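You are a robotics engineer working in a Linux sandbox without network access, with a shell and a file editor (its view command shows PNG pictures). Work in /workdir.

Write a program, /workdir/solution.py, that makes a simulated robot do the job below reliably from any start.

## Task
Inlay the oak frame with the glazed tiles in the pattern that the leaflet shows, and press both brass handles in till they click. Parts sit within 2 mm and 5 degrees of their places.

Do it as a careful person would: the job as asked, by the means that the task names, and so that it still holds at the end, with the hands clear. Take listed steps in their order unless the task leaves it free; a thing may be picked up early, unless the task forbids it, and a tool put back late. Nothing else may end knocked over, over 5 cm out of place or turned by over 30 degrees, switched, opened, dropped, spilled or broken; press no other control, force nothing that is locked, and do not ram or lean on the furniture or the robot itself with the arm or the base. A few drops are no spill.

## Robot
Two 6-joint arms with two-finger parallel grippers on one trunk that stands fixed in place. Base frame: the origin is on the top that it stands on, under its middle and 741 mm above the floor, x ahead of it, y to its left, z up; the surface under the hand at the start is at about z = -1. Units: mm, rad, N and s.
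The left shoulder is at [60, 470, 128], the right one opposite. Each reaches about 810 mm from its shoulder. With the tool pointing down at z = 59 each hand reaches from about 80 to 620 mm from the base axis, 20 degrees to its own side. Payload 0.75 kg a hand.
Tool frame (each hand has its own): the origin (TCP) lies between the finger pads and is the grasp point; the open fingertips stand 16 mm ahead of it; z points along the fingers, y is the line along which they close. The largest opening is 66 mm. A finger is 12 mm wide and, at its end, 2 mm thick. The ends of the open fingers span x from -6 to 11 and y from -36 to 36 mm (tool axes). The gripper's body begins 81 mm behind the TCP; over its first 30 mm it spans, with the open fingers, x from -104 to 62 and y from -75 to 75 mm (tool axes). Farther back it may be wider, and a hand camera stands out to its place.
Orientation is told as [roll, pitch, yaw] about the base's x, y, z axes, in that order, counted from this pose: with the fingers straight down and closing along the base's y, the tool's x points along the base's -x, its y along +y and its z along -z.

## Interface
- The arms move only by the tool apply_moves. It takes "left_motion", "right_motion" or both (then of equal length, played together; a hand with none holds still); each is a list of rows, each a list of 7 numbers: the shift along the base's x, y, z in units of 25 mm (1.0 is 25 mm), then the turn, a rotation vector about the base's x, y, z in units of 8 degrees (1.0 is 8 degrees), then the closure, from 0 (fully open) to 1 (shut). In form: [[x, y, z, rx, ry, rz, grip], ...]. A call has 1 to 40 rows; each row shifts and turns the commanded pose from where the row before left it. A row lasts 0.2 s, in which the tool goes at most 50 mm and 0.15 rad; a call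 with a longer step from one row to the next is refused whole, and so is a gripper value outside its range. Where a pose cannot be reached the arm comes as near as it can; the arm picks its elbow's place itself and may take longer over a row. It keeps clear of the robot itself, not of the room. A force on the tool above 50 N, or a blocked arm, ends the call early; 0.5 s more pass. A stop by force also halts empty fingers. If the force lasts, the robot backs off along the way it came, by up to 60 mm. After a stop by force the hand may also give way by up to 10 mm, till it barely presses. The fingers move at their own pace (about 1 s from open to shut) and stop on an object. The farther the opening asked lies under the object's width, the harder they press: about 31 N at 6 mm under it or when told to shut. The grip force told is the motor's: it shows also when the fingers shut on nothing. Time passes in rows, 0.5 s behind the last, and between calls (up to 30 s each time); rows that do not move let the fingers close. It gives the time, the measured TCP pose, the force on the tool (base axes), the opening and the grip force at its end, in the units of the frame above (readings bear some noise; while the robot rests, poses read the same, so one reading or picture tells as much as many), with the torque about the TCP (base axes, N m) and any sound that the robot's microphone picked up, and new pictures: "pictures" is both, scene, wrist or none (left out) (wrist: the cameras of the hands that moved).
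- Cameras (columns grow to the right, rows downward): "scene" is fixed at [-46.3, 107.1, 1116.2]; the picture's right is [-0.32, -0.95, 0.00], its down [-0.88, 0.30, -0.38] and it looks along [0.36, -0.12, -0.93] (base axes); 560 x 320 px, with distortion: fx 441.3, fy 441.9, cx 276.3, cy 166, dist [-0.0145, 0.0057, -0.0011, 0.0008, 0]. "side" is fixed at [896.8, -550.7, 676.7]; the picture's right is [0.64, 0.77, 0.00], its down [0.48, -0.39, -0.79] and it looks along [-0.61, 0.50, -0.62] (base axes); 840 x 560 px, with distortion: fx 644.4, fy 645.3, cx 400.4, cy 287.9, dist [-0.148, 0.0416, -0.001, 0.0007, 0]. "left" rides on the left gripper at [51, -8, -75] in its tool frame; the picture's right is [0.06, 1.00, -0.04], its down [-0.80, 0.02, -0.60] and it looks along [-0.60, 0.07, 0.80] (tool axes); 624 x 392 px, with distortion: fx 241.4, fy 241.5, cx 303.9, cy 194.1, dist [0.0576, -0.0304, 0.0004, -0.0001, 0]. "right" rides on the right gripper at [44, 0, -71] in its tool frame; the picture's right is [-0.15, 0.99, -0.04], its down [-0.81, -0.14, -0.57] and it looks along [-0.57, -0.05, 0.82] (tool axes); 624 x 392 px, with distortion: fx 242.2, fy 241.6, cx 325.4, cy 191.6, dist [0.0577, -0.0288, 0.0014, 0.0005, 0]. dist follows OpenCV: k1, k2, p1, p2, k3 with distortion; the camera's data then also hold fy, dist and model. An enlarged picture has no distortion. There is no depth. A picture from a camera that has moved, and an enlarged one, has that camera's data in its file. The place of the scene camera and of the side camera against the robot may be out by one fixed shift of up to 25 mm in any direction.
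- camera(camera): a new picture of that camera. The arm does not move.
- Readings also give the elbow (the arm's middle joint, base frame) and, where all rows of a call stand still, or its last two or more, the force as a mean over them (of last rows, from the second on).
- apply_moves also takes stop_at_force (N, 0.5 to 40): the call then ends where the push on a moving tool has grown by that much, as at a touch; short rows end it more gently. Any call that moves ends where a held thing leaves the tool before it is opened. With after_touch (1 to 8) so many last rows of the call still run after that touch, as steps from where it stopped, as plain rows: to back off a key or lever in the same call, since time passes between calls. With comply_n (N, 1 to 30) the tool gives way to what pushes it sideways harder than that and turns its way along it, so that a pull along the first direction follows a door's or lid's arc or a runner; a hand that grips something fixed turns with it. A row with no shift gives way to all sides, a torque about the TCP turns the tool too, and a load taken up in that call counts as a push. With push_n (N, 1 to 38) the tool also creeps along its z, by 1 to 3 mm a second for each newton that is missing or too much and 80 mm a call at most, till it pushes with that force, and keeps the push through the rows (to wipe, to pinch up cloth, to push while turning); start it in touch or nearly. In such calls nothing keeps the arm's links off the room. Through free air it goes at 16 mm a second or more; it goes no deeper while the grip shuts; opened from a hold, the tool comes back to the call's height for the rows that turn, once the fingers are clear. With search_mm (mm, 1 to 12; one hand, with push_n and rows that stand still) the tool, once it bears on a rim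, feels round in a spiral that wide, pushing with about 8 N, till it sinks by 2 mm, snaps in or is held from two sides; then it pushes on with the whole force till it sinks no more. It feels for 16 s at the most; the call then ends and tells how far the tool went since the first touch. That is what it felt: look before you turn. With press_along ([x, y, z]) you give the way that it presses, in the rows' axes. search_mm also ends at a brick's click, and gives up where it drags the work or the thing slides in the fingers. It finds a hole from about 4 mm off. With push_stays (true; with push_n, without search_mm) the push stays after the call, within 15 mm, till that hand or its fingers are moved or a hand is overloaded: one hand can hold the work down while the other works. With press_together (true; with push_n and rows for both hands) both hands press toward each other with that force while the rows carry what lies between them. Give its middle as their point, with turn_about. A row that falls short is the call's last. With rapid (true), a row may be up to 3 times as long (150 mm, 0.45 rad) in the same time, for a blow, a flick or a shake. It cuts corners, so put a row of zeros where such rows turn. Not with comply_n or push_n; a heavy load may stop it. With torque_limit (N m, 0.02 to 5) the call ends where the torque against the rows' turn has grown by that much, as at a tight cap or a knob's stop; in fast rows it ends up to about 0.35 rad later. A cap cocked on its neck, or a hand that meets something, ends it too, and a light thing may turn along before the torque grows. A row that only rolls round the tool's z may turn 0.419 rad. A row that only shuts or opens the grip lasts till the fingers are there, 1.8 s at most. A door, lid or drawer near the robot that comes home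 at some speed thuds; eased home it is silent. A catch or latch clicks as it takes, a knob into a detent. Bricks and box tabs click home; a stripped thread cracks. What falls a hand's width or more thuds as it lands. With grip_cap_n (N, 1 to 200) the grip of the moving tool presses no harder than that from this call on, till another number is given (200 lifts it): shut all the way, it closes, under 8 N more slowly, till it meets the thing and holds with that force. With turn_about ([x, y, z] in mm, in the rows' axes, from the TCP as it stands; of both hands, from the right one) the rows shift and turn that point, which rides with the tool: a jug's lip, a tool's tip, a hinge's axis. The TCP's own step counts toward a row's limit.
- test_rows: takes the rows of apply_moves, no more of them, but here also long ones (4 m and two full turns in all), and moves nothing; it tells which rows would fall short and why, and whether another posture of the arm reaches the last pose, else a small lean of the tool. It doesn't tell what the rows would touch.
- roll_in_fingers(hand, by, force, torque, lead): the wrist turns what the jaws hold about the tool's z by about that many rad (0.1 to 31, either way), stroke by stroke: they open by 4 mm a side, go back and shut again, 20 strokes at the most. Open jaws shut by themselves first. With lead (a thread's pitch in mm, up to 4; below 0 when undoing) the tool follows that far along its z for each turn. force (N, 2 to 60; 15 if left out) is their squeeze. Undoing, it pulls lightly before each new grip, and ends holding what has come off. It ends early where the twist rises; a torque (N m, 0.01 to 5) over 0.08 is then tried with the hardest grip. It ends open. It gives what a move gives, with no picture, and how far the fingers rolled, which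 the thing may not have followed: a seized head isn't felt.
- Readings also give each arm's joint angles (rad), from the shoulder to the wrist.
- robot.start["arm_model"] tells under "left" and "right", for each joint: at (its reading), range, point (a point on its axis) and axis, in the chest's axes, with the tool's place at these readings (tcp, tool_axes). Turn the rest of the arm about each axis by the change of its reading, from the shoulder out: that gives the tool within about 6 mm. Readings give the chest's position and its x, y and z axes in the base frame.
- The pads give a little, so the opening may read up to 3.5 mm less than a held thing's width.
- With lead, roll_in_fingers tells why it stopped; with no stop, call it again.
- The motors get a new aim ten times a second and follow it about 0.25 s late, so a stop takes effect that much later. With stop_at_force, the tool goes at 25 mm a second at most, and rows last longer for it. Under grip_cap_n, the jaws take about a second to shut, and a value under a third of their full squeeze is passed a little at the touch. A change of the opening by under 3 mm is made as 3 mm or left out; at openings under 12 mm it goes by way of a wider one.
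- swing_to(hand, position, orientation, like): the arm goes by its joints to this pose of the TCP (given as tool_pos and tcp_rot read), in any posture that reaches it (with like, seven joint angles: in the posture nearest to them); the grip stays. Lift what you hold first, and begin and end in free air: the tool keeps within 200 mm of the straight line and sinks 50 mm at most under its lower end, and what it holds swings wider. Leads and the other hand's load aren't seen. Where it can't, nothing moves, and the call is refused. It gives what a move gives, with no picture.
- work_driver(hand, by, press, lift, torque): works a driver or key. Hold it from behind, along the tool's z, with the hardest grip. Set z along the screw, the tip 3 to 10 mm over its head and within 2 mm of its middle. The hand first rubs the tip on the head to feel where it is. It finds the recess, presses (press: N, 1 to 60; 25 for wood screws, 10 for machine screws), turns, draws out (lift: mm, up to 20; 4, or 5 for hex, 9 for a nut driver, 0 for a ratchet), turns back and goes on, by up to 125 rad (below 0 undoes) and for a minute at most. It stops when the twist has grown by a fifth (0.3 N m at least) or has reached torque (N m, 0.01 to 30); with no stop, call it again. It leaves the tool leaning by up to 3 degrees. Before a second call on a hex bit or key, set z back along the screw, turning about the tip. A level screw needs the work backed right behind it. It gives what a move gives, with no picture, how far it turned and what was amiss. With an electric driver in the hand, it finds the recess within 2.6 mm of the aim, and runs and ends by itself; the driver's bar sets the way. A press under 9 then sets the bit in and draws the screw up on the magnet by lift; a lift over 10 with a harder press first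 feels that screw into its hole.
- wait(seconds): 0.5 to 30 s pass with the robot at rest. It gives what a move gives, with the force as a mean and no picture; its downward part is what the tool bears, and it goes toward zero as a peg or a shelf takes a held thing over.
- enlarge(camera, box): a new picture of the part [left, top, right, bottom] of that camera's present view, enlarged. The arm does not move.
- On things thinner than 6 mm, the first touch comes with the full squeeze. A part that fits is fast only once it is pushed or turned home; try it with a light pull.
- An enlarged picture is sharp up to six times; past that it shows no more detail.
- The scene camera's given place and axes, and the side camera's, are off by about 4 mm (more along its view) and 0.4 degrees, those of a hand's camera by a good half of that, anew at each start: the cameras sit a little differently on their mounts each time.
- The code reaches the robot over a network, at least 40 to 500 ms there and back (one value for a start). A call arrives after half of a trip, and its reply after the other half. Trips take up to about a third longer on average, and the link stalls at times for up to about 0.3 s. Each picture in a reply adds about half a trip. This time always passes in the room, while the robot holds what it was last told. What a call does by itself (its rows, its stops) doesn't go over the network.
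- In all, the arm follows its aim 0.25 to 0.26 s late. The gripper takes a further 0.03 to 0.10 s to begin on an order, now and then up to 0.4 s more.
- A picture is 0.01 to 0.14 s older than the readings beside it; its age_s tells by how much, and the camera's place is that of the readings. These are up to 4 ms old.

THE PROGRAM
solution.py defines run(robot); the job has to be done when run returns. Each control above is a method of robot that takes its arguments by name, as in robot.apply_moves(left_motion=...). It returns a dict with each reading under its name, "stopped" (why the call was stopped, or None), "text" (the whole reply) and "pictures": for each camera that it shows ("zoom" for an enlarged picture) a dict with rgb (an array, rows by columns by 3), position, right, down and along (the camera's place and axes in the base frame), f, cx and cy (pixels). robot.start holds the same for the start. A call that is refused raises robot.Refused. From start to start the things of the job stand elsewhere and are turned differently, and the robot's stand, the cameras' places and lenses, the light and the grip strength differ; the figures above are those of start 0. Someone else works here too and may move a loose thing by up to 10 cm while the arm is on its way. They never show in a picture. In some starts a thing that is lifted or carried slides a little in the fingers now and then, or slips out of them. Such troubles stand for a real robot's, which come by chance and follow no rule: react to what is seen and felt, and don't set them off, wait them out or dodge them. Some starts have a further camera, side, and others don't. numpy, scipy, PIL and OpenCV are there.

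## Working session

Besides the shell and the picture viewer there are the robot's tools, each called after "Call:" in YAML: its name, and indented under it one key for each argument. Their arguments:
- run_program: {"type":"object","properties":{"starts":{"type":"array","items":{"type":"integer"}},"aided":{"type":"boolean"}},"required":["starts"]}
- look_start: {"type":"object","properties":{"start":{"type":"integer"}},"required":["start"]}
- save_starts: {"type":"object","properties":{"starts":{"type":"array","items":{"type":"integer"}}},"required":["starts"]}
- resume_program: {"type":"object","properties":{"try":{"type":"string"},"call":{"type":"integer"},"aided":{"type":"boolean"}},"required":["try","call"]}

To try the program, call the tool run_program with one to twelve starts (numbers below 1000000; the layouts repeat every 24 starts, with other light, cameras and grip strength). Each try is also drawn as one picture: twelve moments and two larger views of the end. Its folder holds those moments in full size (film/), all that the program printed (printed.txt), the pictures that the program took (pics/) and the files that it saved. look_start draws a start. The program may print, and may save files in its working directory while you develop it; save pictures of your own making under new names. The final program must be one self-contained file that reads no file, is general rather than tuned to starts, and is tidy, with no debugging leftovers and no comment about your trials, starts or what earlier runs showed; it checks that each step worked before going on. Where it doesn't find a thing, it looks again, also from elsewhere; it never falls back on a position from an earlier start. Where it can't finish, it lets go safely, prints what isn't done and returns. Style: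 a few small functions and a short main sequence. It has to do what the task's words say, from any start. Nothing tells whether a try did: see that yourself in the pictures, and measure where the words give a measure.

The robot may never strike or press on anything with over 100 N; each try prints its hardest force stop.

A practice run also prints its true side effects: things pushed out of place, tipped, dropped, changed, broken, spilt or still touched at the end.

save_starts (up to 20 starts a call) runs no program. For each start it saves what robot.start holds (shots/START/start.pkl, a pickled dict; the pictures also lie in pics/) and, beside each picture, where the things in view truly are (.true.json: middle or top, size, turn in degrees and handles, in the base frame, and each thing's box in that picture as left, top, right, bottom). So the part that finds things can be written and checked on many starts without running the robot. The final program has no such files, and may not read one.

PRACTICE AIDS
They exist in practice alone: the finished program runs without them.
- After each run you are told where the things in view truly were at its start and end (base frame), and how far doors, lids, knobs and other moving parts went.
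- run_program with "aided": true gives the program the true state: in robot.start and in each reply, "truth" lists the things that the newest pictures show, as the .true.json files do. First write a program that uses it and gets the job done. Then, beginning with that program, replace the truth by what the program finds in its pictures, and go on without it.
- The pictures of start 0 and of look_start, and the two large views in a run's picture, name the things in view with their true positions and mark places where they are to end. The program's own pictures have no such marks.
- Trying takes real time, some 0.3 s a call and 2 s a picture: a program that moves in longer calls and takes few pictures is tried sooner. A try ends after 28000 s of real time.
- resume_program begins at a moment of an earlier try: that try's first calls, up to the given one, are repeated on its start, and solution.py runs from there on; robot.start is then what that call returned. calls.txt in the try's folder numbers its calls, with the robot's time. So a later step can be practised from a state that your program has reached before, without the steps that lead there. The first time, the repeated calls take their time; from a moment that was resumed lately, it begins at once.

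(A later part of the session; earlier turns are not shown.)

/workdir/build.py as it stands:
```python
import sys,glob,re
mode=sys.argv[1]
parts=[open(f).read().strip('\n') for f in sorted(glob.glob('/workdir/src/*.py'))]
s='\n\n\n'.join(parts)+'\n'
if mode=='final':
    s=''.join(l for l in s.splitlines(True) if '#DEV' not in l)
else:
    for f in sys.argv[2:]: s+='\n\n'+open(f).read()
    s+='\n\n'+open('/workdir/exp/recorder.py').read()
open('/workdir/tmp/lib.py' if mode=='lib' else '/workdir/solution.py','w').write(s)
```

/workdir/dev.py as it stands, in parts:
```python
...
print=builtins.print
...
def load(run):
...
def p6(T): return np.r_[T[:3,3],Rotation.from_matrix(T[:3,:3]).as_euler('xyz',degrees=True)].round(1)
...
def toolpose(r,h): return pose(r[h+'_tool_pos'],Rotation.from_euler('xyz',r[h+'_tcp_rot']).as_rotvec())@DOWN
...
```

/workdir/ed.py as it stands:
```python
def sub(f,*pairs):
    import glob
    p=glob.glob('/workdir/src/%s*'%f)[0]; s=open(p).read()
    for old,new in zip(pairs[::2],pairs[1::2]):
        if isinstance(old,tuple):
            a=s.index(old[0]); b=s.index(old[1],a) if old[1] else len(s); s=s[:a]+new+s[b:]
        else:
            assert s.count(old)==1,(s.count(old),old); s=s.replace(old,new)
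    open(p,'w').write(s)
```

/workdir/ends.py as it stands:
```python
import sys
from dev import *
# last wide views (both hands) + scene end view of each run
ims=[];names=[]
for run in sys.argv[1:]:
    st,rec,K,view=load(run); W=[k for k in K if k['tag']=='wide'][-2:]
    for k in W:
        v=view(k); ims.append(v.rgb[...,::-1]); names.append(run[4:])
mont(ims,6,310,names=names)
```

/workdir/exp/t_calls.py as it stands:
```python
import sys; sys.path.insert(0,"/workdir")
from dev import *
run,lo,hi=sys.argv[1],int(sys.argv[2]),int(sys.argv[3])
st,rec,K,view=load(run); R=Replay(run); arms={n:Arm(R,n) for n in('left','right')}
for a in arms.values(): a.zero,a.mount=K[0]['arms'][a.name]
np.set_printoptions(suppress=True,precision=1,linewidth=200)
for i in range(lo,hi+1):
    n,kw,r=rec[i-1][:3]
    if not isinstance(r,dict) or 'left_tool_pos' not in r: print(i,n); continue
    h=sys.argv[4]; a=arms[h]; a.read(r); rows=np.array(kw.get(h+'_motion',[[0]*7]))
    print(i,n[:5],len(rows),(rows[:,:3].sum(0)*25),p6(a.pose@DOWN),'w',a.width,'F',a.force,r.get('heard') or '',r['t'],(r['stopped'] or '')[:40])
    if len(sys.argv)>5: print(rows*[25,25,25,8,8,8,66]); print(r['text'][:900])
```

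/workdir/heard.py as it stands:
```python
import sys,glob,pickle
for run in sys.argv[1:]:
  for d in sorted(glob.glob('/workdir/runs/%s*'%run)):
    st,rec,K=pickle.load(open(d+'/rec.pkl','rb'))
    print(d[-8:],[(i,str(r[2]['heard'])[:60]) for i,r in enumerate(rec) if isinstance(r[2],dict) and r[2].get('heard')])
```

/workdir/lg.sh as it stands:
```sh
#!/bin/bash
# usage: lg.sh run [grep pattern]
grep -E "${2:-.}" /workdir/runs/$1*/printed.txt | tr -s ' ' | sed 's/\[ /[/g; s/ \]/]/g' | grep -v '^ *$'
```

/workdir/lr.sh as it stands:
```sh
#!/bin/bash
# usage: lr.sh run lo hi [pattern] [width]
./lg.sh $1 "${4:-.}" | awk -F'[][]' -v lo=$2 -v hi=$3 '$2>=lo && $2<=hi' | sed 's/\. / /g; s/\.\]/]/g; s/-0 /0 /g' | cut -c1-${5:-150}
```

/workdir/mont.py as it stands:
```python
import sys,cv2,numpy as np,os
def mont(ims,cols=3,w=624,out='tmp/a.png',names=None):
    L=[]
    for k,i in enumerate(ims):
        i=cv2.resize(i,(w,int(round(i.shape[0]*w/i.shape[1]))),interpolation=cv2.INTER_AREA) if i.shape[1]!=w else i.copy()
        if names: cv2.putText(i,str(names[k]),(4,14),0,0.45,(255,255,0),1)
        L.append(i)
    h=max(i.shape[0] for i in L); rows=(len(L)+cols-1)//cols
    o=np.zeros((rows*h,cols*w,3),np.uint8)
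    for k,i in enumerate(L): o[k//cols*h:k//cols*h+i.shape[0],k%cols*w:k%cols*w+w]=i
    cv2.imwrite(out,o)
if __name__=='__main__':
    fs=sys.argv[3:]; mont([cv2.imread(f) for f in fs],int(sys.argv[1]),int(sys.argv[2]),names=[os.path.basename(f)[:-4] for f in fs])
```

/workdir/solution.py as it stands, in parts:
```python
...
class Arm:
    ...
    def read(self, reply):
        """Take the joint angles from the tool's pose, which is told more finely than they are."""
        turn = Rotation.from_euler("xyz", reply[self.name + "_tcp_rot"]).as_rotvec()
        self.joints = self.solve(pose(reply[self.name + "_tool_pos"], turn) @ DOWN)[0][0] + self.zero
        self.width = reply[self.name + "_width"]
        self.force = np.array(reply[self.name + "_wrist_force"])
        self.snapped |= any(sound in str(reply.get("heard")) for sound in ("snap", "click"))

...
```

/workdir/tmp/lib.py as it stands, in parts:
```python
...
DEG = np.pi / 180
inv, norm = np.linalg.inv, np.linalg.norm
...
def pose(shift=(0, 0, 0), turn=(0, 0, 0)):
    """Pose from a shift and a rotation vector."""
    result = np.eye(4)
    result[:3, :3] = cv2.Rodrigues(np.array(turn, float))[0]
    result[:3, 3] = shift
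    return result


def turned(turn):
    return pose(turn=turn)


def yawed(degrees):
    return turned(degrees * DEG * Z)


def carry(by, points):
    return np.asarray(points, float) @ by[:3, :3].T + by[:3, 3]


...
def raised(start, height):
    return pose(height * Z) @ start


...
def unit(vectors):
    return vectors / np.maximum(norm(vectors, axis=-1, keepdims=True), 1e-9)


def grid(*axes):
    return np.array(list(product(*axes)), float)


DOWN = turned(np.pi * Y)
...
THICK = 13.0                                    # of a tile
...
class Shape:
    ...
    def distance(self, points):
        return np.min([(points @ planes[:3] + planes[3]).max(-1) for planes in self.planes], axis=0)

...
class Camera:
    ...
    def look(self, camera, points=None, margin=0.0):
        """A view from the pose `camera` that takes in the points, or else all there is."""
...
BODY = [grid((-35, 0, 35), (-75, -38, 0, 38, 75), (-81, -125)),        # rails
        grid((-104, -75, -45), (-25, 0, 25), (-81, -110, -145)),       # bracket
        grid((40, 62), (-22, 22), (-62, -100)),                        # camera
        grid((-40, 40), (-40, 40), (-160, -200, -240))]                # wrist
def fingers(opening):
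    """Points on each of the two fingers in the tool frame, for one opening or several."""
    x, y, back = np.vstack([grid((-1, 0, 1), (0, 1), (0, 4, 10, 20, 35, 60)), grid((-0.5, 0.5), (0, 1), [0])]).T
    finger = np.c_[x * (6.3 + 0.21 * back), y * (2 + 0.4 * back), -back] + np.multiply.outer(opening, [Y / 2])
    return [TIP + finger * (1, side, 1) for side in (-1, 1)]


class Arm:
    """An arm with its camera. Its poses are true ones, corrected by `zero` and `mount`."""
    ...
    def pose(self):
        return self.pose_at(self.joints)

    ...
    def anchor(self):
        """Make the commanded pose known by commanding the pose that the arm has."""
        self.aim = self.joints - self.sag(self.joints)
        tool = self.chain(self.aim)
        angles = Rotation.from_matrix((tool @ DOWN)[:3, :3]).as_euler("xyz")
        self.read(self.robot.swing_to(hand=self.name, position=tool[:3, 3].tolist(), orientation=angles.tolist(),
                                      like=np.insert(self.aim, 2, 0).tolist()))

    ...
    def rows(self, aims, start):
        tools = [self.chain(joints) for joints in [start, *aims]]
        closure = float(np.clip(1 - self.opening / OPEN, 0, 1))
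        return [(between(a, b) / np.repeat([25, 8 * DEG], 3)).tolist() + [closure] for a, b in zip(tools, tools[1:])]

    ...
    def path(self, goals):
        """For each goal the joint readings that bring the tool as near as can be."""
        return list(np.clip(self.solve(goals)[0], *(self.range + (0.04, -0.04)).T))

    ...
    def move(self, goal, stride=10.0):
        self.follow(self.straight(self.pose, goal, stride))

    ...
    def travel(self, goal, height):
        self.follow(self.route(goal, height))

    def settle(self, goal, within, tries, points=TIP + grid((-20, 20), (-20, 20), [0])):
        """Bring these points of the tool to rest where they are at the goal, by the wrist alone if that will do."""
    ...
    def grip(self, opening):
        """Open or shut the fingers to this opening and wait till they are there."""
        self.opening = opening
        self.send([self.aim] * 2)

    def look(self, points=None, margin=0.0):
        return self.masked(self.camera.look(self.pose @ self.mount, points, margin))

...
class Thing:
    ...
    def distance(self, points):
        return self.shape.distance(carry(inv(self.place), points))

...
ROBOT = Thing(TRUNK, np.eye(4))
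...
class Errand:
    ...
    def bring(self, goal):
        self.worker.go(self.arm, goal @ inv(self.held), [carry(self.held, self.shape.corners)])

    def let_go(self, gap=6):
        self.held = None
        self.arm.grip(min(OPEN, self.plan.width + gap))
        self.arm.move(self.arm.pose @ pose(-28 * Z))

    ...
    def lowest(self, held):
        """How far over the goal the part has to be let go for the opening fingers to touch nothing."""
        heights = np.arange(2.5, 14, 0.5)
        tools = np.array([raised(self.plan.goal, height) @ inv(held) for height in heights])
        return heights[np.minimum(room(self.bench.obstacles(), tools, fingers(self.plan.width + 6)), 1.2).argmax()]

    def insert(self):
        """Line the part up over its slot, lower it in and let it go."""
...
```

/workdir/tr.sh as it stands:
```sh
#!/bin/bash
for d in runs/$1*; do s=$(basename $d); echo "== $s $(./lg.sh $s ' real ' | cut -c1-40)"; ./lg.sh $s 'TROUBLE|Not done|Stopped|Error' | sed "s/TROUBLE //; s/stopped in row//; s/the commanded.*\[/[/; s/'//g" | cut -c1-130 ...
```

```bash
cd /workdir; ./tr.sh 025 | cut -c1-170; for r in runs/025*; do echo $r $(tail -3 $r/printed.txt | grep -E 'All tiles|Not done|Stopped' | cut -c1-100) $(python3 heard.py $(basename $r) | tr '\n' ' ' | cut -c1-150); done; OMP_NUM_THREADS=1 python3 ends.py $(ls runs | grep ^025)
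```

```text
== 025_start168 [1186] real 1746 cpu 191
[827] the small triangle was lost from sight [pick, look_again, track]
== 025_start170 [1356] real 2053 cpu 304
[587] the right arm was stopped:  31 (right hand): the held thing left the tool; the command [insert, bring, go, follow, send]
[714] the right arm was stopped:  14 (right hand): the held thing left the tool; the command [insert, bring, go, follow, send]
[797] the large triangle was not gripped well [pick]
[1198] a handle is not where it was seen [look_over, look_from, inspect]
[1243] the right arm was stopped:  11 (right hand): the held thing left the tool; the command [set_down, bring, go, follow, send]
== 025_start171 [1164] real 1622 cpu 137
== 025_start175 [1075] real 1532 cpu 136
== 025_start178 [1053] real 1553 cpu 158
== 025_start179 [1386] real 2554 cpu 374
[287] the right arm was stopped:  4 (right hand): the held thing left the tool; the commande [pick, move, follow, send]
== 025_start180 [1473] real 3228 cpu 765
[481] a square is not where it was seen [look_over, look_from, inspect]
[655] the right arm was stopped:  12 (right hand): the held thing left the tool; the command [insert, bring, go, follow, send]
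== 025_start184 [1211] real 1668 cpu 152
== 025_start185 [1133] real 2691 cpu 625
== 025_start187 [1616] real 4306 cpu 1489
[335] the square was lost from sight [pick, look_again, track]
[659] the right arm was stopped: out of reach [pick, move, follow, send]
[693] the right arm was stopped: out of reach [pick, move, follow, send]
[787] the right arm was stopped: out of reach [pick, move, follow, send]
[1298] the red small triangle gets no nearer to its place []
runs/025_start168 [1185] All tiles are laid and both handles are in. start168 [(1066, 'snap'), (1158, 'snap')]
runs/025_start170 [1355] All tiles are laid and both handles are in. start170 [(1184, 'snap'), (1328, 'snap')]
runs/025_start171 [1163] All tiles are laid and both handles are in. start171 [(1063, 'snap'), (1136, 'snap')]
runs/025_start175 [1074] All tiles are laid and both handles are in. start175 [(985, 'snap'), (1047, 'snap')]
runs/025_start178 [1052] All tiles are laid and both handles are in. start178 [(954, 'snap'), (1025, 'snap')]
runs/025_start179 [1385] All tiles are laid and both handles are in. start179 [(1225, 'snap'), (1358, 'snap')]
runs/025_start180 [1472] All tiles are laid and both handles are in. start180 [(1367, 'snap'), (1445, 'snap')]
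runs/025_start184 [1210] All tiles are laid and both handles are in. start184 [(1098, 'snap'), (1183, 'snap')]
runs/025_start185 [1132] All tiles are laid and both handles are in. start185 [(1006, 'snap'), (1105, 'snap')]
runs/025_start187 [1615] All tiles are laid and both handles are in. start187 [(1499, 'snap'), (1588, 'snap')]
```

View /workdir/tmp/a.png

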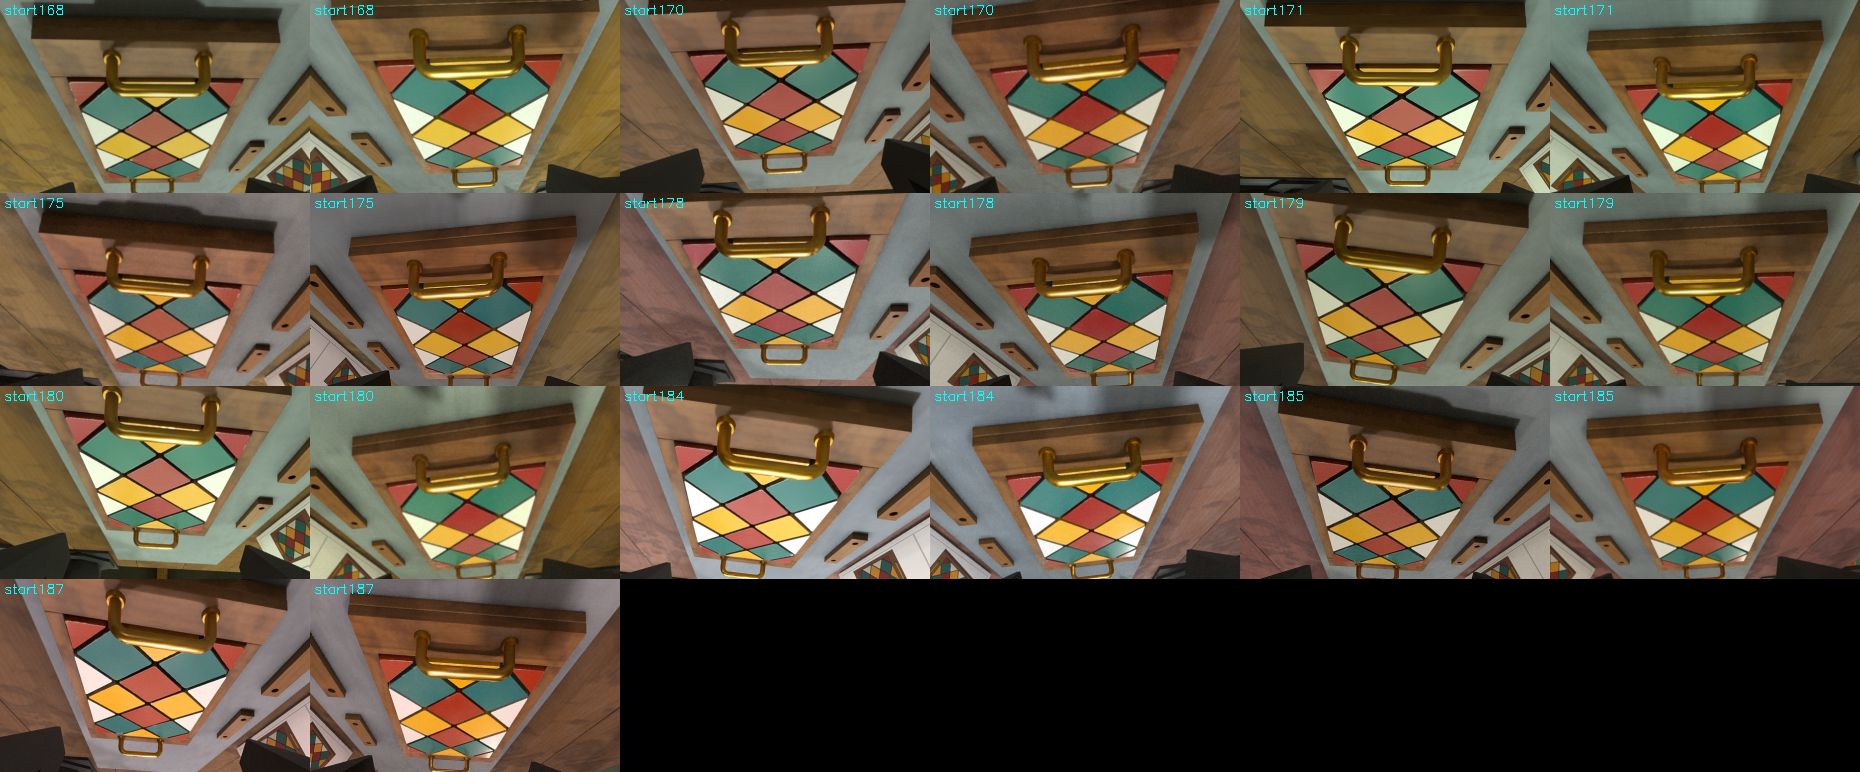

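```bash
cd /workdir && ./lr.sh 025_start187 1040 1450 'NEXT|plan|TROUBLE|gripped' 150 | awk '!s[$1 $2]++' | head -50; echo; ./lr.sh 025_start180 0 1450 'NEXT.*\[0 0\]|plan [23]' 150 | awk '!s[$1 $2]++';  ./lr.sh 025_start187 640 860 'NEXT|plan|TROUBLE|gripped|slid|reach' 190 | awk '!s[$1 $2]++' | grep -v 'Trying'
```

```text
[1040] plan 0 left cost 2.8 pick [451.1 232.1 26.7 0 0 -111.6] [0 0 0] put [252.9 121 35.6 0 0 -138.3]
[1043] plan 0 left cost 2.0 pick [453.1 233 26.6 0 0 -112.5] [0 0 0] put [252.9 121 35.6 0 0 -138.3]
[1048] gripped [-0.49 -0.22 -0.96] 20.2 21.4 [1.1 -0.5 5.2]
[1100] NEXT red small triangle [454.8 -168.1 3.9 0 0 40.5] [0.56 0.11]
[1105] plan 0 right cost 2.2 pick [457.4 -164.9 26.6 0 0 40.6] [0 0 0] put [241.3 -81.6 35.6 0 0 131.7]
[1110] gripped [0.39 0.26 -0.79] 20.2 21.4 [2.8 1.8 4.1]
[1145] NEXT red small triangle [501.7 383.1 4 0 0 -8.9] [0.98 0.42]
[1150] plan 0 left cost 2.1 pick [501.3 387.3 26.6 0 0 -8.9] [0 0 0] put [388.9 113.2 35.6 0 0 -48.3]
[1153] plan 0 left cost 1.8 pick [501.3 386.1 26.7 0 0 -10.1] [0 0 0] put [388.9 113.2 35.6 0 0 -48.3]
[1158] gripped [0.39 -0.01 -0.51] 20.2 21.4 [-0.6 -0.4 2.1]
[1201] NEXT red small triangle [292.5 242.5 11 43 0 -45] [0 0]
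[1209] plan 2 left cost 15.5 pick [284.8 226.3 30.8 0 0 -45.5] [0 0 0] put [300.1 245.4 26.9 -47 0 -45]
[1212] plan 2 left cost 15.3 pick [287.2 228.7 30.8 0 0 -44.8] [0 0 0] put [300.1 245.4 26.9 -47 0 -45]
[1217] gripped [0.1 0.25 -0.76] 11.8 13.0 [0.7 -0.1 4]
[1230] NEXT red small triangle [292.5 242.5 11 43 0 -45] [0 0]
[1236] plan 2 left cost 15.5 pick [285.1 227.8 30.8 0 0 -46.1] [0 0 0] put [300.1 245.4 26.9 -47 0 -45]
[1239] plan 2 left cost 15.3 pick [287.7 230.8 30.8 0 0 -45.2] [0 0 0] put [300.1 245.4 26.9 -47 0 -45]
[1244] gripped [0.15 0.45 -1.19] 12.0 13.0 [1.3 -1 4.5]
[1255] NEXT red small triangle [292.5 242.5 11 43 0 -45] [0 0]
[1261] plan 2 left cost 15.4 pick [286.2 227.1 30.8 0 0 -45.8] [0 0 0] put [300.1 245.4 26.9 -47 0 -45]
[1264] plan 2 left cost 15.3 pick [288.3 229.9 30.8 0 0 -44.5] [0 0 0] put [300.1 245.4 26.9 -47 0 -45]
[1270] gripped [-0.55 0.06 -0.63] 12.0 13.0 [1.9 -2.2 0.7]
[1281] NEXT red small triangle [292.5 242.5 11 43 0 -45] [0 0]
[1284] plan 1 left cost 5.1 pick [298.5 243.4 26.7 0 0 -44.7] [0 0 0] put [123.2 -3.3 14.5 0 0 -90]
[1290] gripped [-0.11 -0.4 -0.24] 20.2 21.4 [1.2 -0.1 1]
[1298] TROUBLE the red small triangle gets no nearer to its place []
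[1321] NEXT red small triangle [125.3 3.2 -8 0 0 -89.7] [0.89 0.26]
[1324] plan 0 right cost 3.2 pick [124 3.5 14.6 0 0 90] [0 0 0] put [377.8 -88.9 35.6 0 0 41.7]
[1329] plan 0 right cost 1.9 pick [124.9 3.9 14.6 0 0 90.4] [0 0 0] put [377.8 -88.9 35.6 0 0 41.7]
[1340] gripped [-0.69 -0.08 -0.83] 20.2 21.4 [0.2 4.1 -0.2]
[1401] NEXT brass handle [473 46.8 10.6 95 0 17.4] [0.31 0.7]
[1404] plan 1 left cost 42.7 pick [441.8 27.9 18.9 0 -3 -75.3] [0 0 -1.75] put [365.1 198.7 18.8 0 -3 -0]
[1414] gripped [0.54 -0.31 0.24] 8.1 8.7 [-2.8 3.3 0.1]
[1421] NEXT brass handle [352 233.7 10.5 95 0 90] [0.35 0.81]
[1424] plan 0 left cost 29.1 pick [370.9 269.4 14.9 0 37 -0.2] [0 0 -5.6] put [358.4 153 39.6 0 -58 -93.3]
[1427] plan 0 left cost 28.8 pick [370.6 272 15 0 37 0.2] [0 0 -5.6] put [358.4 153 39.6 0 -58 -93.3]
[1433] gripped [0.47 -0.21 -0.2] 7.8 8.7 [3.2 -1.3 0.2]

[1110] plan 2 right cost 15.8 pick [263.2 -440.2 20.4 0 0 -4.9] [0 0 0] put [253 -189.1 28.5 -47 0 180]
[1134] plan 2 left cost 14.3 pick [312.1 515 24.2 -10 -7.7 -0.7] [0 0 0] put [249 252.1 28.5 47 0 -45]
[641] NEXT white large triangle [387 -395.4 4.1 0 0 -1.3] [0.15 0.48]
[646] NEXT white large triangle [349.6 -284.5 3.9 0 0 -37.3] [0.15 0.43]
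[649] NEXT white large triangle [70.1 -307.3 -7.8 0 0 -19.1] [0.09 0.05]
[652] plan 0 right cost 5.9 pick [65.2 -307.6 13.1 0 16 160.8] [0 0 0] put [370.4 -33 34.1 0 16 -93.3]
[659] ["right hand out of reach, approached as far as the arm can: row 3 (row 3: the arm would meet the robot's body; short by 4.0 mm and 0.0 rad)"]
[659] TROUBLE the right arm was stopped: out of reach ['pick', 'move', 'follow', 'send']
[683] NEXT white large triangle [70.1 -307.3 -7.8 0 0 -19.1] [0.08 0.05]
[686] plan 0 right cost 8.5 pick [68.7 -309.7 14.6 0 -24 -19] [0 0 0] put [370.6 -29 35.6 0 -24 86.7]
[693] ["right hand out of reach, approached as far as the arm can: row 3 (row 3: the arm would meet the robot's body; short by 3.0 mm and 0.0 rad)"]
[693] TROUBLE the right arm was stopped: out of reach ['pick', 'move', 'follow', 'send']
[767] NEXT white large triangle [70.8 -307 -6.6 0 0 -19.1] [0.08 0.05]
[775] slide [6.21 23.18 0] [76.5 -308.3 21 -0.1 8.1 89.9] [-0.9 -2.7 21.5]
[776] slid [5.9 22 -0.3 -0.2 0.2 -0] [-0.6 -6.6 8.3]
[780] plan 0 right cost 5.8 pick [81.3 -289.1 14.7 0 0 -19.3] [0 0 0] put [371 -22.2 35.6 0 0 86.7]
[787] ["right hand out of reach, approached as far as the arm can: row 5 (row 5: the arm would meet the robot's body; short by 3.0 mm and 0.0 rad)"]
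[787] TROUBLE the right arm was stopped: out of reach ['pick', 'move', 'follow', 'send']
[853] NEXT white large triangle [349.7 -284.5 4 0 0 -37.3] [0.15 0.43]
[858] NEXT white large triangle [76 -285 -7.9 0 0 -19.1] [0.13 0.07]
```

```bash
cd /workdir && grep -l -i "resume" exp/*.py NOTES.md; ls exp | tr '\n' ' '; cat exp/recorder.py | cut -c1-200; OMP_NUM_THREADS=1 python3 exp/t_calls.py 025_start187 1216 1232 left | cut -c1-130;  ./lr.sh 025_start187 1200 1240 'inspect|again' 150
```

```text
a_probe.py an1.py an2.py an3.py base.py cal.py e_fine.py e_geom.py e_handles.py e_probe.py e_scan.py e_short.py fitfinger.py fitgeo.py fittile.py jd.py jd2.py jd3.py jd4.py jd5.py jd6.py jd7.py m1.py m2.py meas.py mk_hard.py mock.py recorder.py simctl.py simctl2.py t_bench.py t_calls.py t_check.py t_check2.py t_chg.py t_corr.py t_corr2.py t_dbg.py t_dbg2.py t_depth.py t_dims.py t_flip.py t_foot.py t_foot2.py t_foot3.py t_foot4.py t_hard.py t_hard2.py t_hdims.py t_hlike.py t_insp.py t_leaf.py t_low.py t_mask.py t_mem.py t_mirror.py t_mirror2.py t_mirror3.py t_mirror4.py t_miss.py t_plan.py t_plan2.py t_put.py t_rec.py t_rec2.py t_resurvey.py t_sag.py t_sag2.py t_sag3.py t_sal.py t_sal2.py t_sal3.py t_seat.py t_self.py t_slid.py t_slid2.py t_survey.py t_tints.py t_trk.py t_where.py t_why.py t_wide.py import pickle, time, traceback, builtins
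np.set_printoptions(suppress=True,linewidth=200,precision=2)
REC=[]; KEEP=[]; VERBOSE=0
def p6(T): return None if T is None else np.r_[T[:3,3],Rotation.from_matrix(T[:3,:3]).as_euler('xyz',degrees=True)].round(1)
def d6(A,B): return (between(A,B)*[1,1,1,57.3,57.3,57.3]).round(1)
def print(*a,**k): builtins.print('[%d]'%len(REC),*a,**k)
def keep(tag,view=None,**k):
    if view is not None and getattr(view,'n',None) is None: k.update(jpg=cv2.imencode('.jpg',view.rgb,[cv2.IMWRITE_JPEG_QUALITY,97,cv2.IMWRITE_JPEG_SAMPLING_FACTOR,cv2.IMWRITE_JPEG_SAMPLING_FACTOR_444
    KEEP.append(dict(call=len(REC),tag=tag,n=getattr(view,'n',None),camera=None if view is None else view.camera,clear=None if view is None else cv2.imencode('.png',view.clear)[1],**k))
_vi=View.__init__
def _init(self,picture,camera): _vi(self,picture,camera); self.n=picture.get('n')
View.__init__=_init
class Recorder:
    def __init__(s,robot): s._r=robot; s.start=robot.start; s.Refused=robot.Refused; s.nz=0
    def __getattr__(s,name):
        def call(**kw):
            try: r=getattr(s._r,name)(**kw)
            except s.Refused as e: REC.append((name,kw,str(e))); raise
            if 'zoom' in r.get('pictures',{}): r['pictures']['zoom']['n']=s.nz; s.nz+=1
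            if r.get('truth'): s.truth=r['truth']
            REC.append((name,kw,{k:({c:{a:b for a,b in p.items() if a!='rgb' or c!='zoom'} for c,p in v.items()} if k=='pictures' else v) for k,v in r.items()}))
            return r
        return call
_run=globals().get('run')
def run(robot):
    t0=time.time(); c0=time.process_time()
    try: _run(Recorder(robot))
    except Exception: print(traceback.format_exc())
    finally:
        pickle.dump((robot.start,REC,KEEP),open('rec.pkl','wb')); print('real',round(time.time()-t0),'cpu',round(time.process_time()-c0)); builtins.print(' '*3200)
1216 apply 5 [ -0.3  -0.  -12.8] [286.7 227.9  31.7   0.    0.2 -44.8] w 23.2 F [ 0.9 -0.7  2.5]  1956.9 
1217 apply 2 [0. 0. 0.] [286.4 227.8  31.1  -0.2   0.2 -44.8] w 11.8 F [ 0.7 -0.1  4. ]  1958.2 
1218 apply 4 [ 3.5 -3.4 35.5] [286.7 228.5  56.6  -0.1   0.2 -44.6] w 11.8 F [ 0.3 -0.3 -4.5]  1959.8 
1219 enlarge
1220 swing 1 [0 0 0] [286.4 228.4  56.6  -0.1   0.4 -44.6] w 11.8 F [ 0.3 -0.8 -1.5]  1961.1 
1221 apply 12 [ 21.2  10.6 -14.5] [299.9 246.4  35.6 -47.1   0.3 -45.3] w 11.8 F [0.6 0.8 2.9]  1964.2 
1222 apply 1 [ 3.  -1.  -5.4] [301.  245.5  28.4 -47.2   0.1 -45.3] w 11.8 F [-1.2  0.6  1.3]  1965.2 
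1223 apply 1 [-1.1  0.8  3.4] [299.7 246.1  28.9 -47.3   0.3 -45.7] w 11.8 F [-1.2  0.  -2.1]  1966.1 
1224 apply 1 [ 1.5 -0.6 -0.7] [299.8 246.2  28.8 -47.3   0.5 -45.5] w 11.8 F [-2.7  0.2 -0.3]  1967.0 
1225 apply 1 [ 0.2  0.1 -0.1] [300.4 246.2  28.3 -47.1   0.3 -45.5] w 11.8 F [-1.8  0.4  0.2]  1967.8 
1226 apply 2 [0. 0. 0.] [300.7 246.2  28.  -47.    0.1 -45.6] w 18.8 F [ 1.5 -0.3 -1. ]  1969.1 
1227 apply 3 [ 4.7  3.6 -6.2] [305.1 248.4  25.9 -46.8  -0.1 -45.5] w 19.3 F [-4.9  1.2  5.2]  1970.4 
1228 apply 9 [20.3 22.6  1.2] [325.3 270.1  25.  -47.    0.2 -45.4] w 18.8 F [-4.1  1.1  0.8]  1973.0 
1229 apply 2 [0. 0. 0.] [325.  270.2  24.5 -47.1   0.2 -45.3] w 23.0 F [-5.3  0.2  0.6]  1974.3 
1230 apply 4 [14.7 13.9 27.2] [340.  284.6  45.1 -47.4   0.1 -45.4] w 23.0 F [-0.4  0.  -3.6]  1975.8 
1231 swing 1 [0 0 0] [340.1 284.6  45.4 -47.4   0.2 -45.2] w 23.0 F [-0.9  0.2 -1.4]  1976.7 
1232 apply 10 [-58.2 -45.5  39.3] [289.  234.8  92.   -0.1  -0.  -60.2] w 65.5 F [ 0.   0.1 -3.2]  1979.5 
[1206] inspect l 0.98 [290.5 234.2 14.6 90 0 -44.7] [-0.5 0.4 2.1 0.1 0.6 -0] [1.02 0.46]
[1209] inspect l 0.92 [287.2 233.2 14.5 90 0 -45.5] [-1.8 -0.7 2.2 -0.9 -0.6 0] [0.68 0.2]
[1212] inspect l 0.93 [289.4 235.6 14.5 90 0 -44.8] [-0.2 0.1 0.8 0 0 -0] [1.02 0.46]
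[1214] again [-0.3 -1.2 -0.1 0 0 0]
[1219] again [0.1 -1 -0.1 0 0 -0.2]
[1233] inspect l 0.98 [288.5 237.5 14.5 90 0 -45] [-0.1 0.3 0.9 -0.8 0.8 -0] [0.97 0.41]
[1236] inspect l 0.95 [287.5 234.7 14.5 90 0 -46.1] [-2 -0.7 2.3 -1 -0.6 -0] [0.65 0.19]
[1239] inspect l 0.98 [290 237.8 14.5 90 0 -45.2] [-0.2 0.1 0.5 0.1 -0.4 0] [1 0.44]
```

```bash
cd /workdir && cat > tmp/mk_tip.py <<'E'
import sys; sys.path.insert(0,"/workdir")
from dev import *
st,rec,K,view=load('025_start187')
S={k:st[k] for k in('arm_model','chest position')}
import json
S=json.loads(json.dumps(S,default=lambda a:a.tolist()))
cal={n:[z.tolist(),m.tolist()] for n,(z,m) in K[0]['arms'].items()}
open('/workdir/exp/e_tip.py','w').write('S_=%r\nCAL_=%r\n'%(S,cal)+'''
def run(robot):
    robot.start=dict(robot.start,**S_)
    arms=[Arm(robot,n) for n in('left','right')]
    for a in arms: a.zero,a.mount=map(np.array,CAL_[a.name]); a.anchor()
    arm,other=arms; arm.opening=4
    tool=pose((300.1,245.4,26.9),Rotation.from_euler('xyz',(-47,0,-45),degrees=True).as_rotvec())@DOWN
    spot=np.array([292.5,242.5,11]); away=unit(np.array([1.,1,0])); ims=[]
    other.travel(pose(spot+(75,-130,45))@yawed(120)@turned(-55*DEG*Y)@DOWN,120)
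    def snap(tag):
        print(tag,p6(arm.pose@DOWN),arm.width,arm.force)
        ims.append(np.vstack([a.look([spot],35).rgb for a in arms])[...,::-1])
    arm.travel(raised(tool,9),66); arm.settle(raised(tool,2),0.8,8); snap('settled')
    for d in (0,-2,-4,-6):
        arm.move(raised(tool,d),2); print(d,p6(arm.pose@DOWN),arm.width,arm.force)
    arm.anchor(); snap('touched'); tool=arm.pose
    arm.grip(THICK+6); snap('open')
    for d in (4,12,35):
        arm.move(pose(d*away-1.5*Z)@tool,4); snap('sweep')
    cv2.imwrite('tip.png',cv2.resize(np.hstack(ims),None,fx=.5,fy=.5,interpolation=cv2.INTER_AREA))
''')
E
OMP_NUM_THREADS=1 python3 tmp/mk_tip.py && python3 build.py dev exp/e_tip.py && sed -n '1219,1221p' runs/025_start187/calls.txt
```

```text
1219 1960.0 s enlarge
1220 1961.1 s swing_to
1221 1964.2 s apply_moves
```

Call:
resume_program:
  try: "025_start187"
  call: 1220

```text
start 187: the program ran to its end; ended at 1991 s after 32 calls; force stops 0; side effects: none; picture: runs/026_start187/film.png
truly, at the start (base frame, mm): red square tile middle [467.0, -463.0, 5.0], turned 56.0 degrees; red square tile middle [524.0, -256.0, -2.0], turned 87.0 degrees; yellow square tile middle [249.0, -236.0, 10.0], turned -128.0 degrees; yellow square tile middle [328.0, -184.0, 10.0], turned -47.0 degrees; teal square tile middle [373.0, 431.0, 10.0], turned 0.0 degrees; teal square tile middle [252.0, 423.0, 10.0], turned -57.0 degrees; teal square tile middle [215.0, 212.0, 10.0], turned -80.0 degrees; teal square tile middle [399.0, 299.0, 10.0], turned -106.0 degrees; white large triangle tile middle [357.0, 251.0, 10.0], turned 40.0 degrees; white large triangle tile middle [462.0, 445.0, 10.0], turned 180.0 degrees; white large triangle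 tile middle [72.0, -310.0, -2.0], turned -18.0 degrees; white large triangle tile middle [181.0, 360.0, 1.0], turned 14.0 degrees; yellow large triangle tile middle [352.0, -281.0, 10.0], turned -36.0 degrees; yellow large triangle tile middle [391.0, -391.0, 10.0], turned 0.0 degrees; red small triangle tile middle [461.0, -170.0, 10.0], turned -93.0 degrees; red small triangle tile middle [489.0, 380.0, 10.0], turned -143.0 degrees
truly, at the end (base frame, mm): red square tile middle [311.0, -19.0, 20.0], turned 133.0 degrees; red square tile middle [313.0, 57.0, 20.0], turned 133.0 degrees; yellow square tile middle [274.0, 20.0, 20.0], turned -137.0 degrees; yellow square tile middle [350.0, 18.0, 20.0], turned -47.0 degrees; teal square tile middle [347.0, -58.0, 20.0], turned -48.0 degrees; teal square tile middle [353.0, 94.0, 20.0], turned -47.0 degrees; teal square tile middle [277.0, 96.0, 20.0], turned -47.0 degrees; teal square tile middle [272.0, -55.0, 20.0], turned -137.0 degrees; white large triangle tile middle [252.0, -17.0, 20.0], turned -92.0 degrees; white large triangle tile middle [255.0, 60.0, 20.0], turned -92.0 degrees; white large triangle tile middle [369.0, -22.0, 20.0], turned 88.0 degrees; white large triangle tile middle [371.0, 55.0, 20.0], turned 88.0 degrees; yellow large triangle tile middle [308.0, -77.0, 20.0], turned -1.0 degrees; yellow large triangle tile middle [316.0, 115.0, 20.0], turned 178.0 degrees; red small triangle tile middle [249.0, -75.0, 20.0], turned -2.0 degrees; red small triangle tile middle [374.0, 113.0, 20.0], turned 178.0 degrees
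```

```bash
cd /workdir; python3 build.py dev; cut -c1-150 runs/026_start187/printed.txt | head -30; find runs/026_start187 -name tip.png
```

```text
[11] settled [300.1 245.9  29.2 -47.    0.2 -44.9] 11.8 [-0.1  0.7 -2.3]
[14] 0 [300.  244.8  26.7 -47.3   0.1 -44.8] 11.8 [0.1 0.1 3.1]
[15] -2 [299.1 246.   24.3 -47.1   0.1 -45.2] 11.8 [-0.8  0.6  2.2]
[16] -4 [300.1 244.7  24.3 -47.3  -0.1 -44.9] 11.8 [-5.7  3.3  3.9]
[17] -6 [300.2 244.6  24.  -47.5   0.  -44.6] 11.8 [-0.5  0.7 10.1]
[18] touched [300.  244.6  24.2 -47.6   0.1 -44.6] 11.8 [ 0.8 -0.2 -0.9]
[21] open [300.1 244.6  24.2 -47.6   0.  -44.7] 18.8 [ 0.   0.  -0.4]
[24] sweep [302.9 246.7  22.9 -47.6   0.1 -44.7] 18.8 [-5.   1.6  1. ]
[27] sweep [308.2 253.2  23.2 -47.6   0.3 -44.5] 18.8 [-4.3  1.5  1.5]
[30] sweep [324.5 268.9  23.1 -47.7   0.5 -44.5] 18.8 [-4.6  1.2  1.3]
[32] real 46 cpu 0
                                                                                                                                                      
runs/026_start187/tip.png
```

View /workdir/runs/026_start187/tip.png

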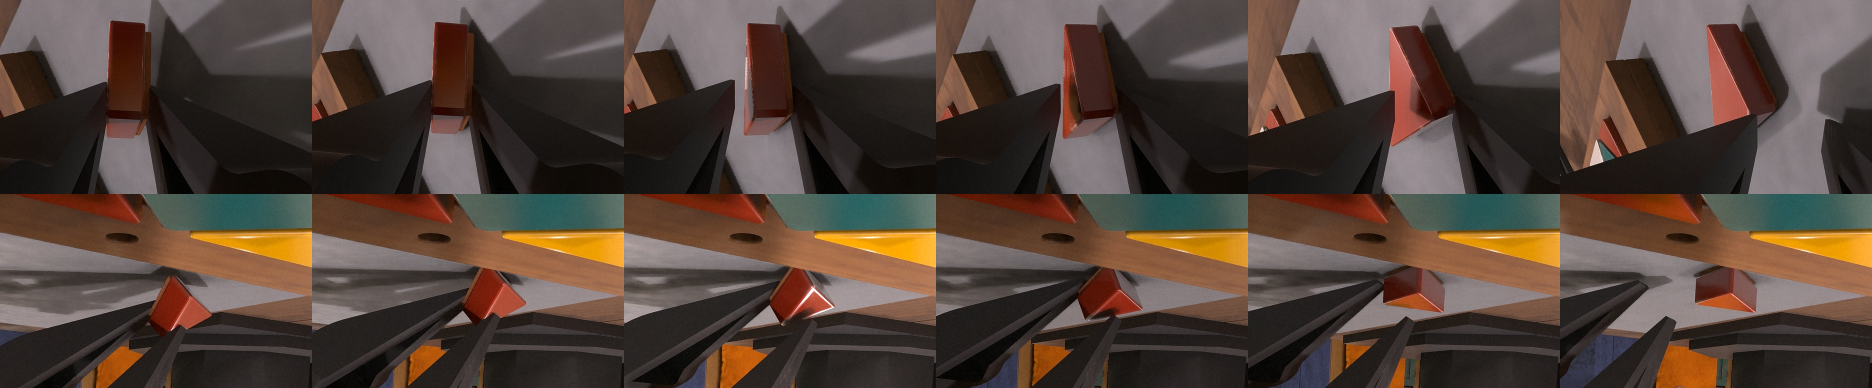

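```bash
cd /workdir && cat > tmp/e1.py <<'E'
import sys; sys.path.insert(0,'/workdir')
from ed import sub
sub('80',
('    def set_down(self):', '        self.let_go(10)\n        self.part.place = self.plan.goal'),
'''    def tip_over(self):
        """Lower the tilted tile till its edge bears on the ground, and sweep it over onto its underside."""
        arm, goal = self.arm, self.plan.goal
        arm.move(raised(goal, -5) @ inv(self.held), 2)
        arm.anchor()
        arm.grip(THICK + 6)
        arm.move(pose(-35 * unit(goal[:3, 2] * (1, 1, 0)) - Z) @ arm.pose, 4)

    def set_down(self):
        """Leave the part at its stop."""
        goal = raised(self.plan.goal, self.lowest(self.held))
        self.bring(raised(goal, 7))
        self.arm.settle(goal @ inv(self.held), 0.8, 8)
        if self.plan.width == THICK:
            self.tip_over()
''')
E
python3 tmp/e1.py
cat > exp/t_self2.py <<'E'
import sys; sys.path.insert(0,"/workdir")
from dev import *
out=[]
for d in sorted(glob.glob('/workdir/runs/02[0-5]*')):
    if not os.path.exists(d+'/rec.pkl'): continue
    st,rec,K=pickle.load(open(d+'/rec.pkl','rb'))
    for i,(n,kw,r) in enumerate(rec):
        if n!='apply_moves' or not isinstance(r,dict): continue
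        h=list(kw)[0][:-7]; T=toolpose(r,h)
        if ROBOT.distance(T[:3,3])<110: out.append((os.path.basename(d),i+1,h,T,r[h+'_width'],"robot's body" in r['text']))
pickle.dump(out,open('/workdir/tmp/self.pkl','wb')); print(len(out),sum(o[-1] for o in out))
E
OMP_NUM_THREADS=1 python3 exp/t_self2.py
cat > tmp/q.py <<'E'
import sys; sys.path.insert(0,"/workdir")
from dev import *
out=pickle.load(open('/workdir/tmp/self.pkl','rb')); rows=[]
for d,i,h,T,w,bad in out:
    kn=[grid((-10,24),s*(w/2+np.array([9,48])),(-42,-72)) for s in(-1,1)]
    g=[ROBOT.distance(carry(T,np.vstack(p))).min() for p in (fingers(w),kn,BODY[:1],BODY[1:2],BODY[2:3])]
    rows.append((d,i,h[0],p6(T@DOWN).round(),w,np.round(g),bad))
for r in rows:
    if r[-1]: print(*r)
print('fine, least knuckle gap')
seen=set()
for r in sorted(rows,key=lambda r:r[5][1]):
    if not r[-1] and (r[0],r[1]//15) not in seen and len(seen)<22: seen.add((r[0],r[1]//15)); print(*r)
E
OMP_NUM_THREADS=1 python3 tmp/q.py | sed 's/\. / /g; s/  */ /g'
```

```text
2228 13
023_start117 595 l [189 392 44 -0 2 0.] 41.9 [ 9 7 18 74 13.] True
023_start117 628 l [190 393 43 -0 2 0.] 41.9 [ 8 6 19 75 14.] True
023_start117 719 l [190 392 43 -0 2 1.] 41.9 [ 8 6 18 74 14.] True
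023_start139 994 r [ 74 -287 19 1 0 -23.] 41.9 [30 12 18 19 74.] True
023_start139 1027 r [ 75 -287 19 1 0 -23.] 41.9 [30 12 18 19 74.] True
023_start139 1114 r [ 74 -288 19 1 0 -23.] 41.9 [30 11 19 19 73.] True
023_start143 953 l [177 510 116 -24 24 26.] 65.9 [ 9 36 48 74 12.] True
024_start163 630 r [ 63 -306 52 -3 6 135.] 42.6 [16 13 24 78 37.] True
024_start163 663 r [ 60 -306 21 -2 15 157.] 42.6 [13 -8 11 61 22.] True
024_start163 756 r [ 61 -306 22 2 -23 -23.] 42.6 [17 -1 14 34 63.] True
025_start187 659 r [ 60 -305 20 -2 15 157.] 42.6 [13 -8 12 62 22.] True
025_start187 693 r [ 60 -307 23 2 -23 -23.] 42.6 [16 -3 13 34 61.] True
025_start187 787 r [ 78 -286 18 1 0 -23.] 42.6 [31 12 18 19 75.] True
fine, least knuckle gap
021_start116 837 l [154 315 18 0 18 0.] 42.0 [ 5 -14 17 59 30.] False
022_start116 506 l [156 315 18 0 19 -0.] 42.0 [ 5 -14 19 61 30.] False
023_start140 613 l [154 315 18 1 19 0.] 42.0 [ 6 -14 17 60 31.] False
024_start164 571 l [155 315 18 1 19 0.] 42.5 [ 5 -14 18 61 30.] False
025_start178 426 l [128 308 15 0 -0 -12.] 42.7 [ 9 -13 16 45 26.] False
021_start106 501 l [125 307 16 1 0 -8.] 42.8 [ 10 -12 17 43 29.] False
023_start140 615 l [154 316 18 1 19 0.] 31.5 [ 10 -12 17 60 30.] False
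022_start113 853 l [114 -3 19 0 -0 -93.] 42.7 [ 7 -11 9 42 46.] False
025_start185 704 l [114 -3 20 -0 -0 -93.] 42.0 [ 8 -11 9 43 46.] False
020_start72 801 l [115 -3 21 2 1 -91.] 42.6 [ 6 -10 7 43 43.] False
025_start168 696 l [114 -4 21 2 0 -91.] 42.0 [ 6 -10 6 42 42.] False
025_start185 705 l [115 -5 20 0 -1 -93.] 42.0 [ 8 -10 9 43 47.] False
022_start113 838 r [114 3 23 1 -0 91.] 42.7 [ 7 -9 10 45 45.] False
024_start163 662 r [ 58 -305 26 -2 15 157.] 42.6 [13 -8 12 62 23.] False
025_start185 688 r [114 2 24 1 -0 91.] 42.4 [ 8 -8 10 46 47.] False
025_start187 656 r [ 59 -305 28 -2 15 157.] 42.6 [13 -8 14 62 23.] False
020_start72 788 r [117 -0 24 1 1 93.] 42.6 [12 -7 14 47 51.] False
023_start134 318 l [184 299 18 1 2 4.] 60.0 [15 -7 21 66 50.] False
025_start168 682 r [117 -2 25 1 1 93.] 42.4 [13 -6 14 45 51.] False
025_start187 1017 l [142 -26 64 34 22 -82.] 66.1 [13 -6 9 66 35.] False
023_start139 1361 r [135 -43 56 36 22 -81.] 65.5 [13 -5 15 79 31.] False
023_start143 564 r [ 157 -298 31 1 2 16.] 42.6 [17 -5 31 57 30.] False
```

```bash
cd /workdir && python3 build.py final && wc solution.py && awk 'length>120{print FNR": "$0}' solution.py | cut -c1-170; python3 - <<'E'
import ast,re,collections
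s=open('/workdir/solution.py').read(); t=ast.parse(s)
loads=collections.Counter(); stores=set()
for n in ast.walk(t):
    if isinstance(n,ast.Name): (loads.update([n.id]) if isinstance(n.ctx,ast.Load) else stores.add(n.id))
    elif isinstance(n,ast.Attribute): (loads.update([n.attr]) if isinstance(n.ctx,ast.Load) else stores.add(n.attr))
    elif isinstance(n,(ast.FunctionDef,ast.ClassDef)): stores.add(n.name)
    elif isinstance(n,ast.alias): stores.add(n.asname or n.name)
print('unused',sorted(x for x in stores if not loads[x]))
for f in ast.walk(t):
    if isinstance(f,ast.FunctionDef):
        L={n.id for n in ast.walk(f) if isinstance(n,ast.Name) and isinstance(n.ctx,ast.Load)}
        S={n.id for n in ast.walk(f) if isinstance(n,ast.Name) and isinstance(n.ctx,ast.Store)}|{a.arg for a in f.args.args}
        if S-L-{'_','self'}: print(f.name,S-L-{'_','self'})
        if f.end_lineno-f.lineno>22: print('long',f.name,f.end_lineno-f.lineno)
import builtins
args={a.arg for f in ast.walk(t) if isinstance(f,ast.arguments) for a in f.args+[x for x in(f.vararg,f.kwarg) if x]}
print('undefined',{n.id for n in ast.walk(t) if isinstance(n,ast.Name)}-stores-args-set(dir(builtins)))
E
```

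```text
 1733 11367 91788 solution.py
154:         self.core = np.array([0.6 * top * Z + share * a for a, _, _ in self.sides for share in np.linspace(0.15, 0.78, 8)])
156:         self.rims = []                  # for each side: upper edge, lower edge, both as one double edge, the foot's edge
198:         leaning = [turned(lean * DEG * yawed(yaw)[:3, 0]) for lean, yaw in product((18, 36), range(0, 360 // turns, 45))]
202:         spots = [(face @ raised(twin, THICK - self.depth), width, 0) for face in (np.eye(4), OVER) for twin in self.twins[:2]]
268:             ribs += [rib + [*(side * out + height * Z), 0, 0, 0] for side, height in RIB[[across.argmin(), across.argmax()]]]
401:         tints = sorted([np.zeros(2), *-np.diff(self.tones_at(points))[self.sample(self.clear, self.pixels(points)) > 0]], key=norm)
414:             seen &= ~thing.shape.hides(carry(back, points), carry(back, self.camera[:3, 3])) & (thing.distance(points) > 2.9)
507:             scores = np.tensordot(np.float32(weights / weights.sum()), windows[ways[thin], rows[thin], columns[thin]], 1) + favour
639:         turn = (Rotation.from_euler("ZY", np.c_[heading(wrist.T), shoulder + elbow]).inv().as_matrix() @ goals[:, :3, :3]).T
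640:         joints = np.c_[heading(wrist.T), shoulder - KINK, elbow + KINK, heading(turn[2]), np.arccos(turn[2, 2].clip(-1, 1)),
643:         return joints, np.column_stack(margins + [abs(joints - posture).max(1) + 0.05 for posture in self.barred]).min(1)
916:         """What its colour in the view adds to its score: a tile stands out, and brass is yellower than what is round it."""
1025:         return (abs(carry(inv(self.mat.place), points)[..., :2]) < (585, 330)).all(-1) & (self.easel.distance(points) > 0)
1045:         return next((slot for slot in self.slots if slot.shape is thing.shape and thing.misfit(self.place(slot))[0] < 9), None)
1070:         ups = [thing.place[:3, :3] @ (rest @ twin)[2, :3] for rest, twin in product(thing.shape.rests, thing.shape.twins)]
1100:         slopes *= reach * (0.3 + salient) / (slopes[0] + slopes[1] + 200) / (1 + 2 * view.cover([self.frame.corners], 3))
1125:         for count, spot in enumerate(chain(holders, islice(self.leads(view.halved()), 18 + len(self.slots) - len(view.known)))):
1129:             things = [thing for thing in things if self.on_table(thing.middle) and not (self.is_wood(thing) or self.is_inlay(thing))]
1193:         gaps = np.array([room(obstacles, tools[some] @ pose(shift), fingers(shape.widths[some] + leeway)) for shift in shifts])
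1220:     """The arm and tool pose that bring the fingertips to one of the spots with least strain, near the first if it can be."""
1269:     gain = sum(clearance(things, thing.middle + shifts, most) for things, most in ((bench.furniture, 75.0), (others, 50.0)))
1303:             tools = np.array([arm.pose_at(joints) for ends in zip([arm.joints, *path], path) for joints in np.linspace(*ends, 3)])
1328:         for (x, y, z, pitch), arm in product([(440, 130, 140, 0), (400, 370, 220, 0.45), (230, 150, 200, 0.2)], self.arms):
1371:         arm = self.touch([pose(carry(handle.place, BAR * Z) + TUBE * Z, (heading(handle.place[:, 0]) + np.pi / 2) * Z)], 36)
1451:             bare.blockers, bare.known = [], [thing for thing in self.bench.loose if thing is not part and thing.shape is part.shape]
1452:             guesses = [thing.place for thing in [part] + recognise(bare, [self.shape], self.bench.under(part.middle), 28)[:3]]
1689:         slots, errand = [slot for slot in bench.slots if (slot.colour, slot.shape, slot.filled) == (colour, shape, False)], None
unused ['_', '__str__', 'run']
long fit 32
long search 25
long plan_move 29
long fill 23
long pick 24
undefined {'trouble'}
```

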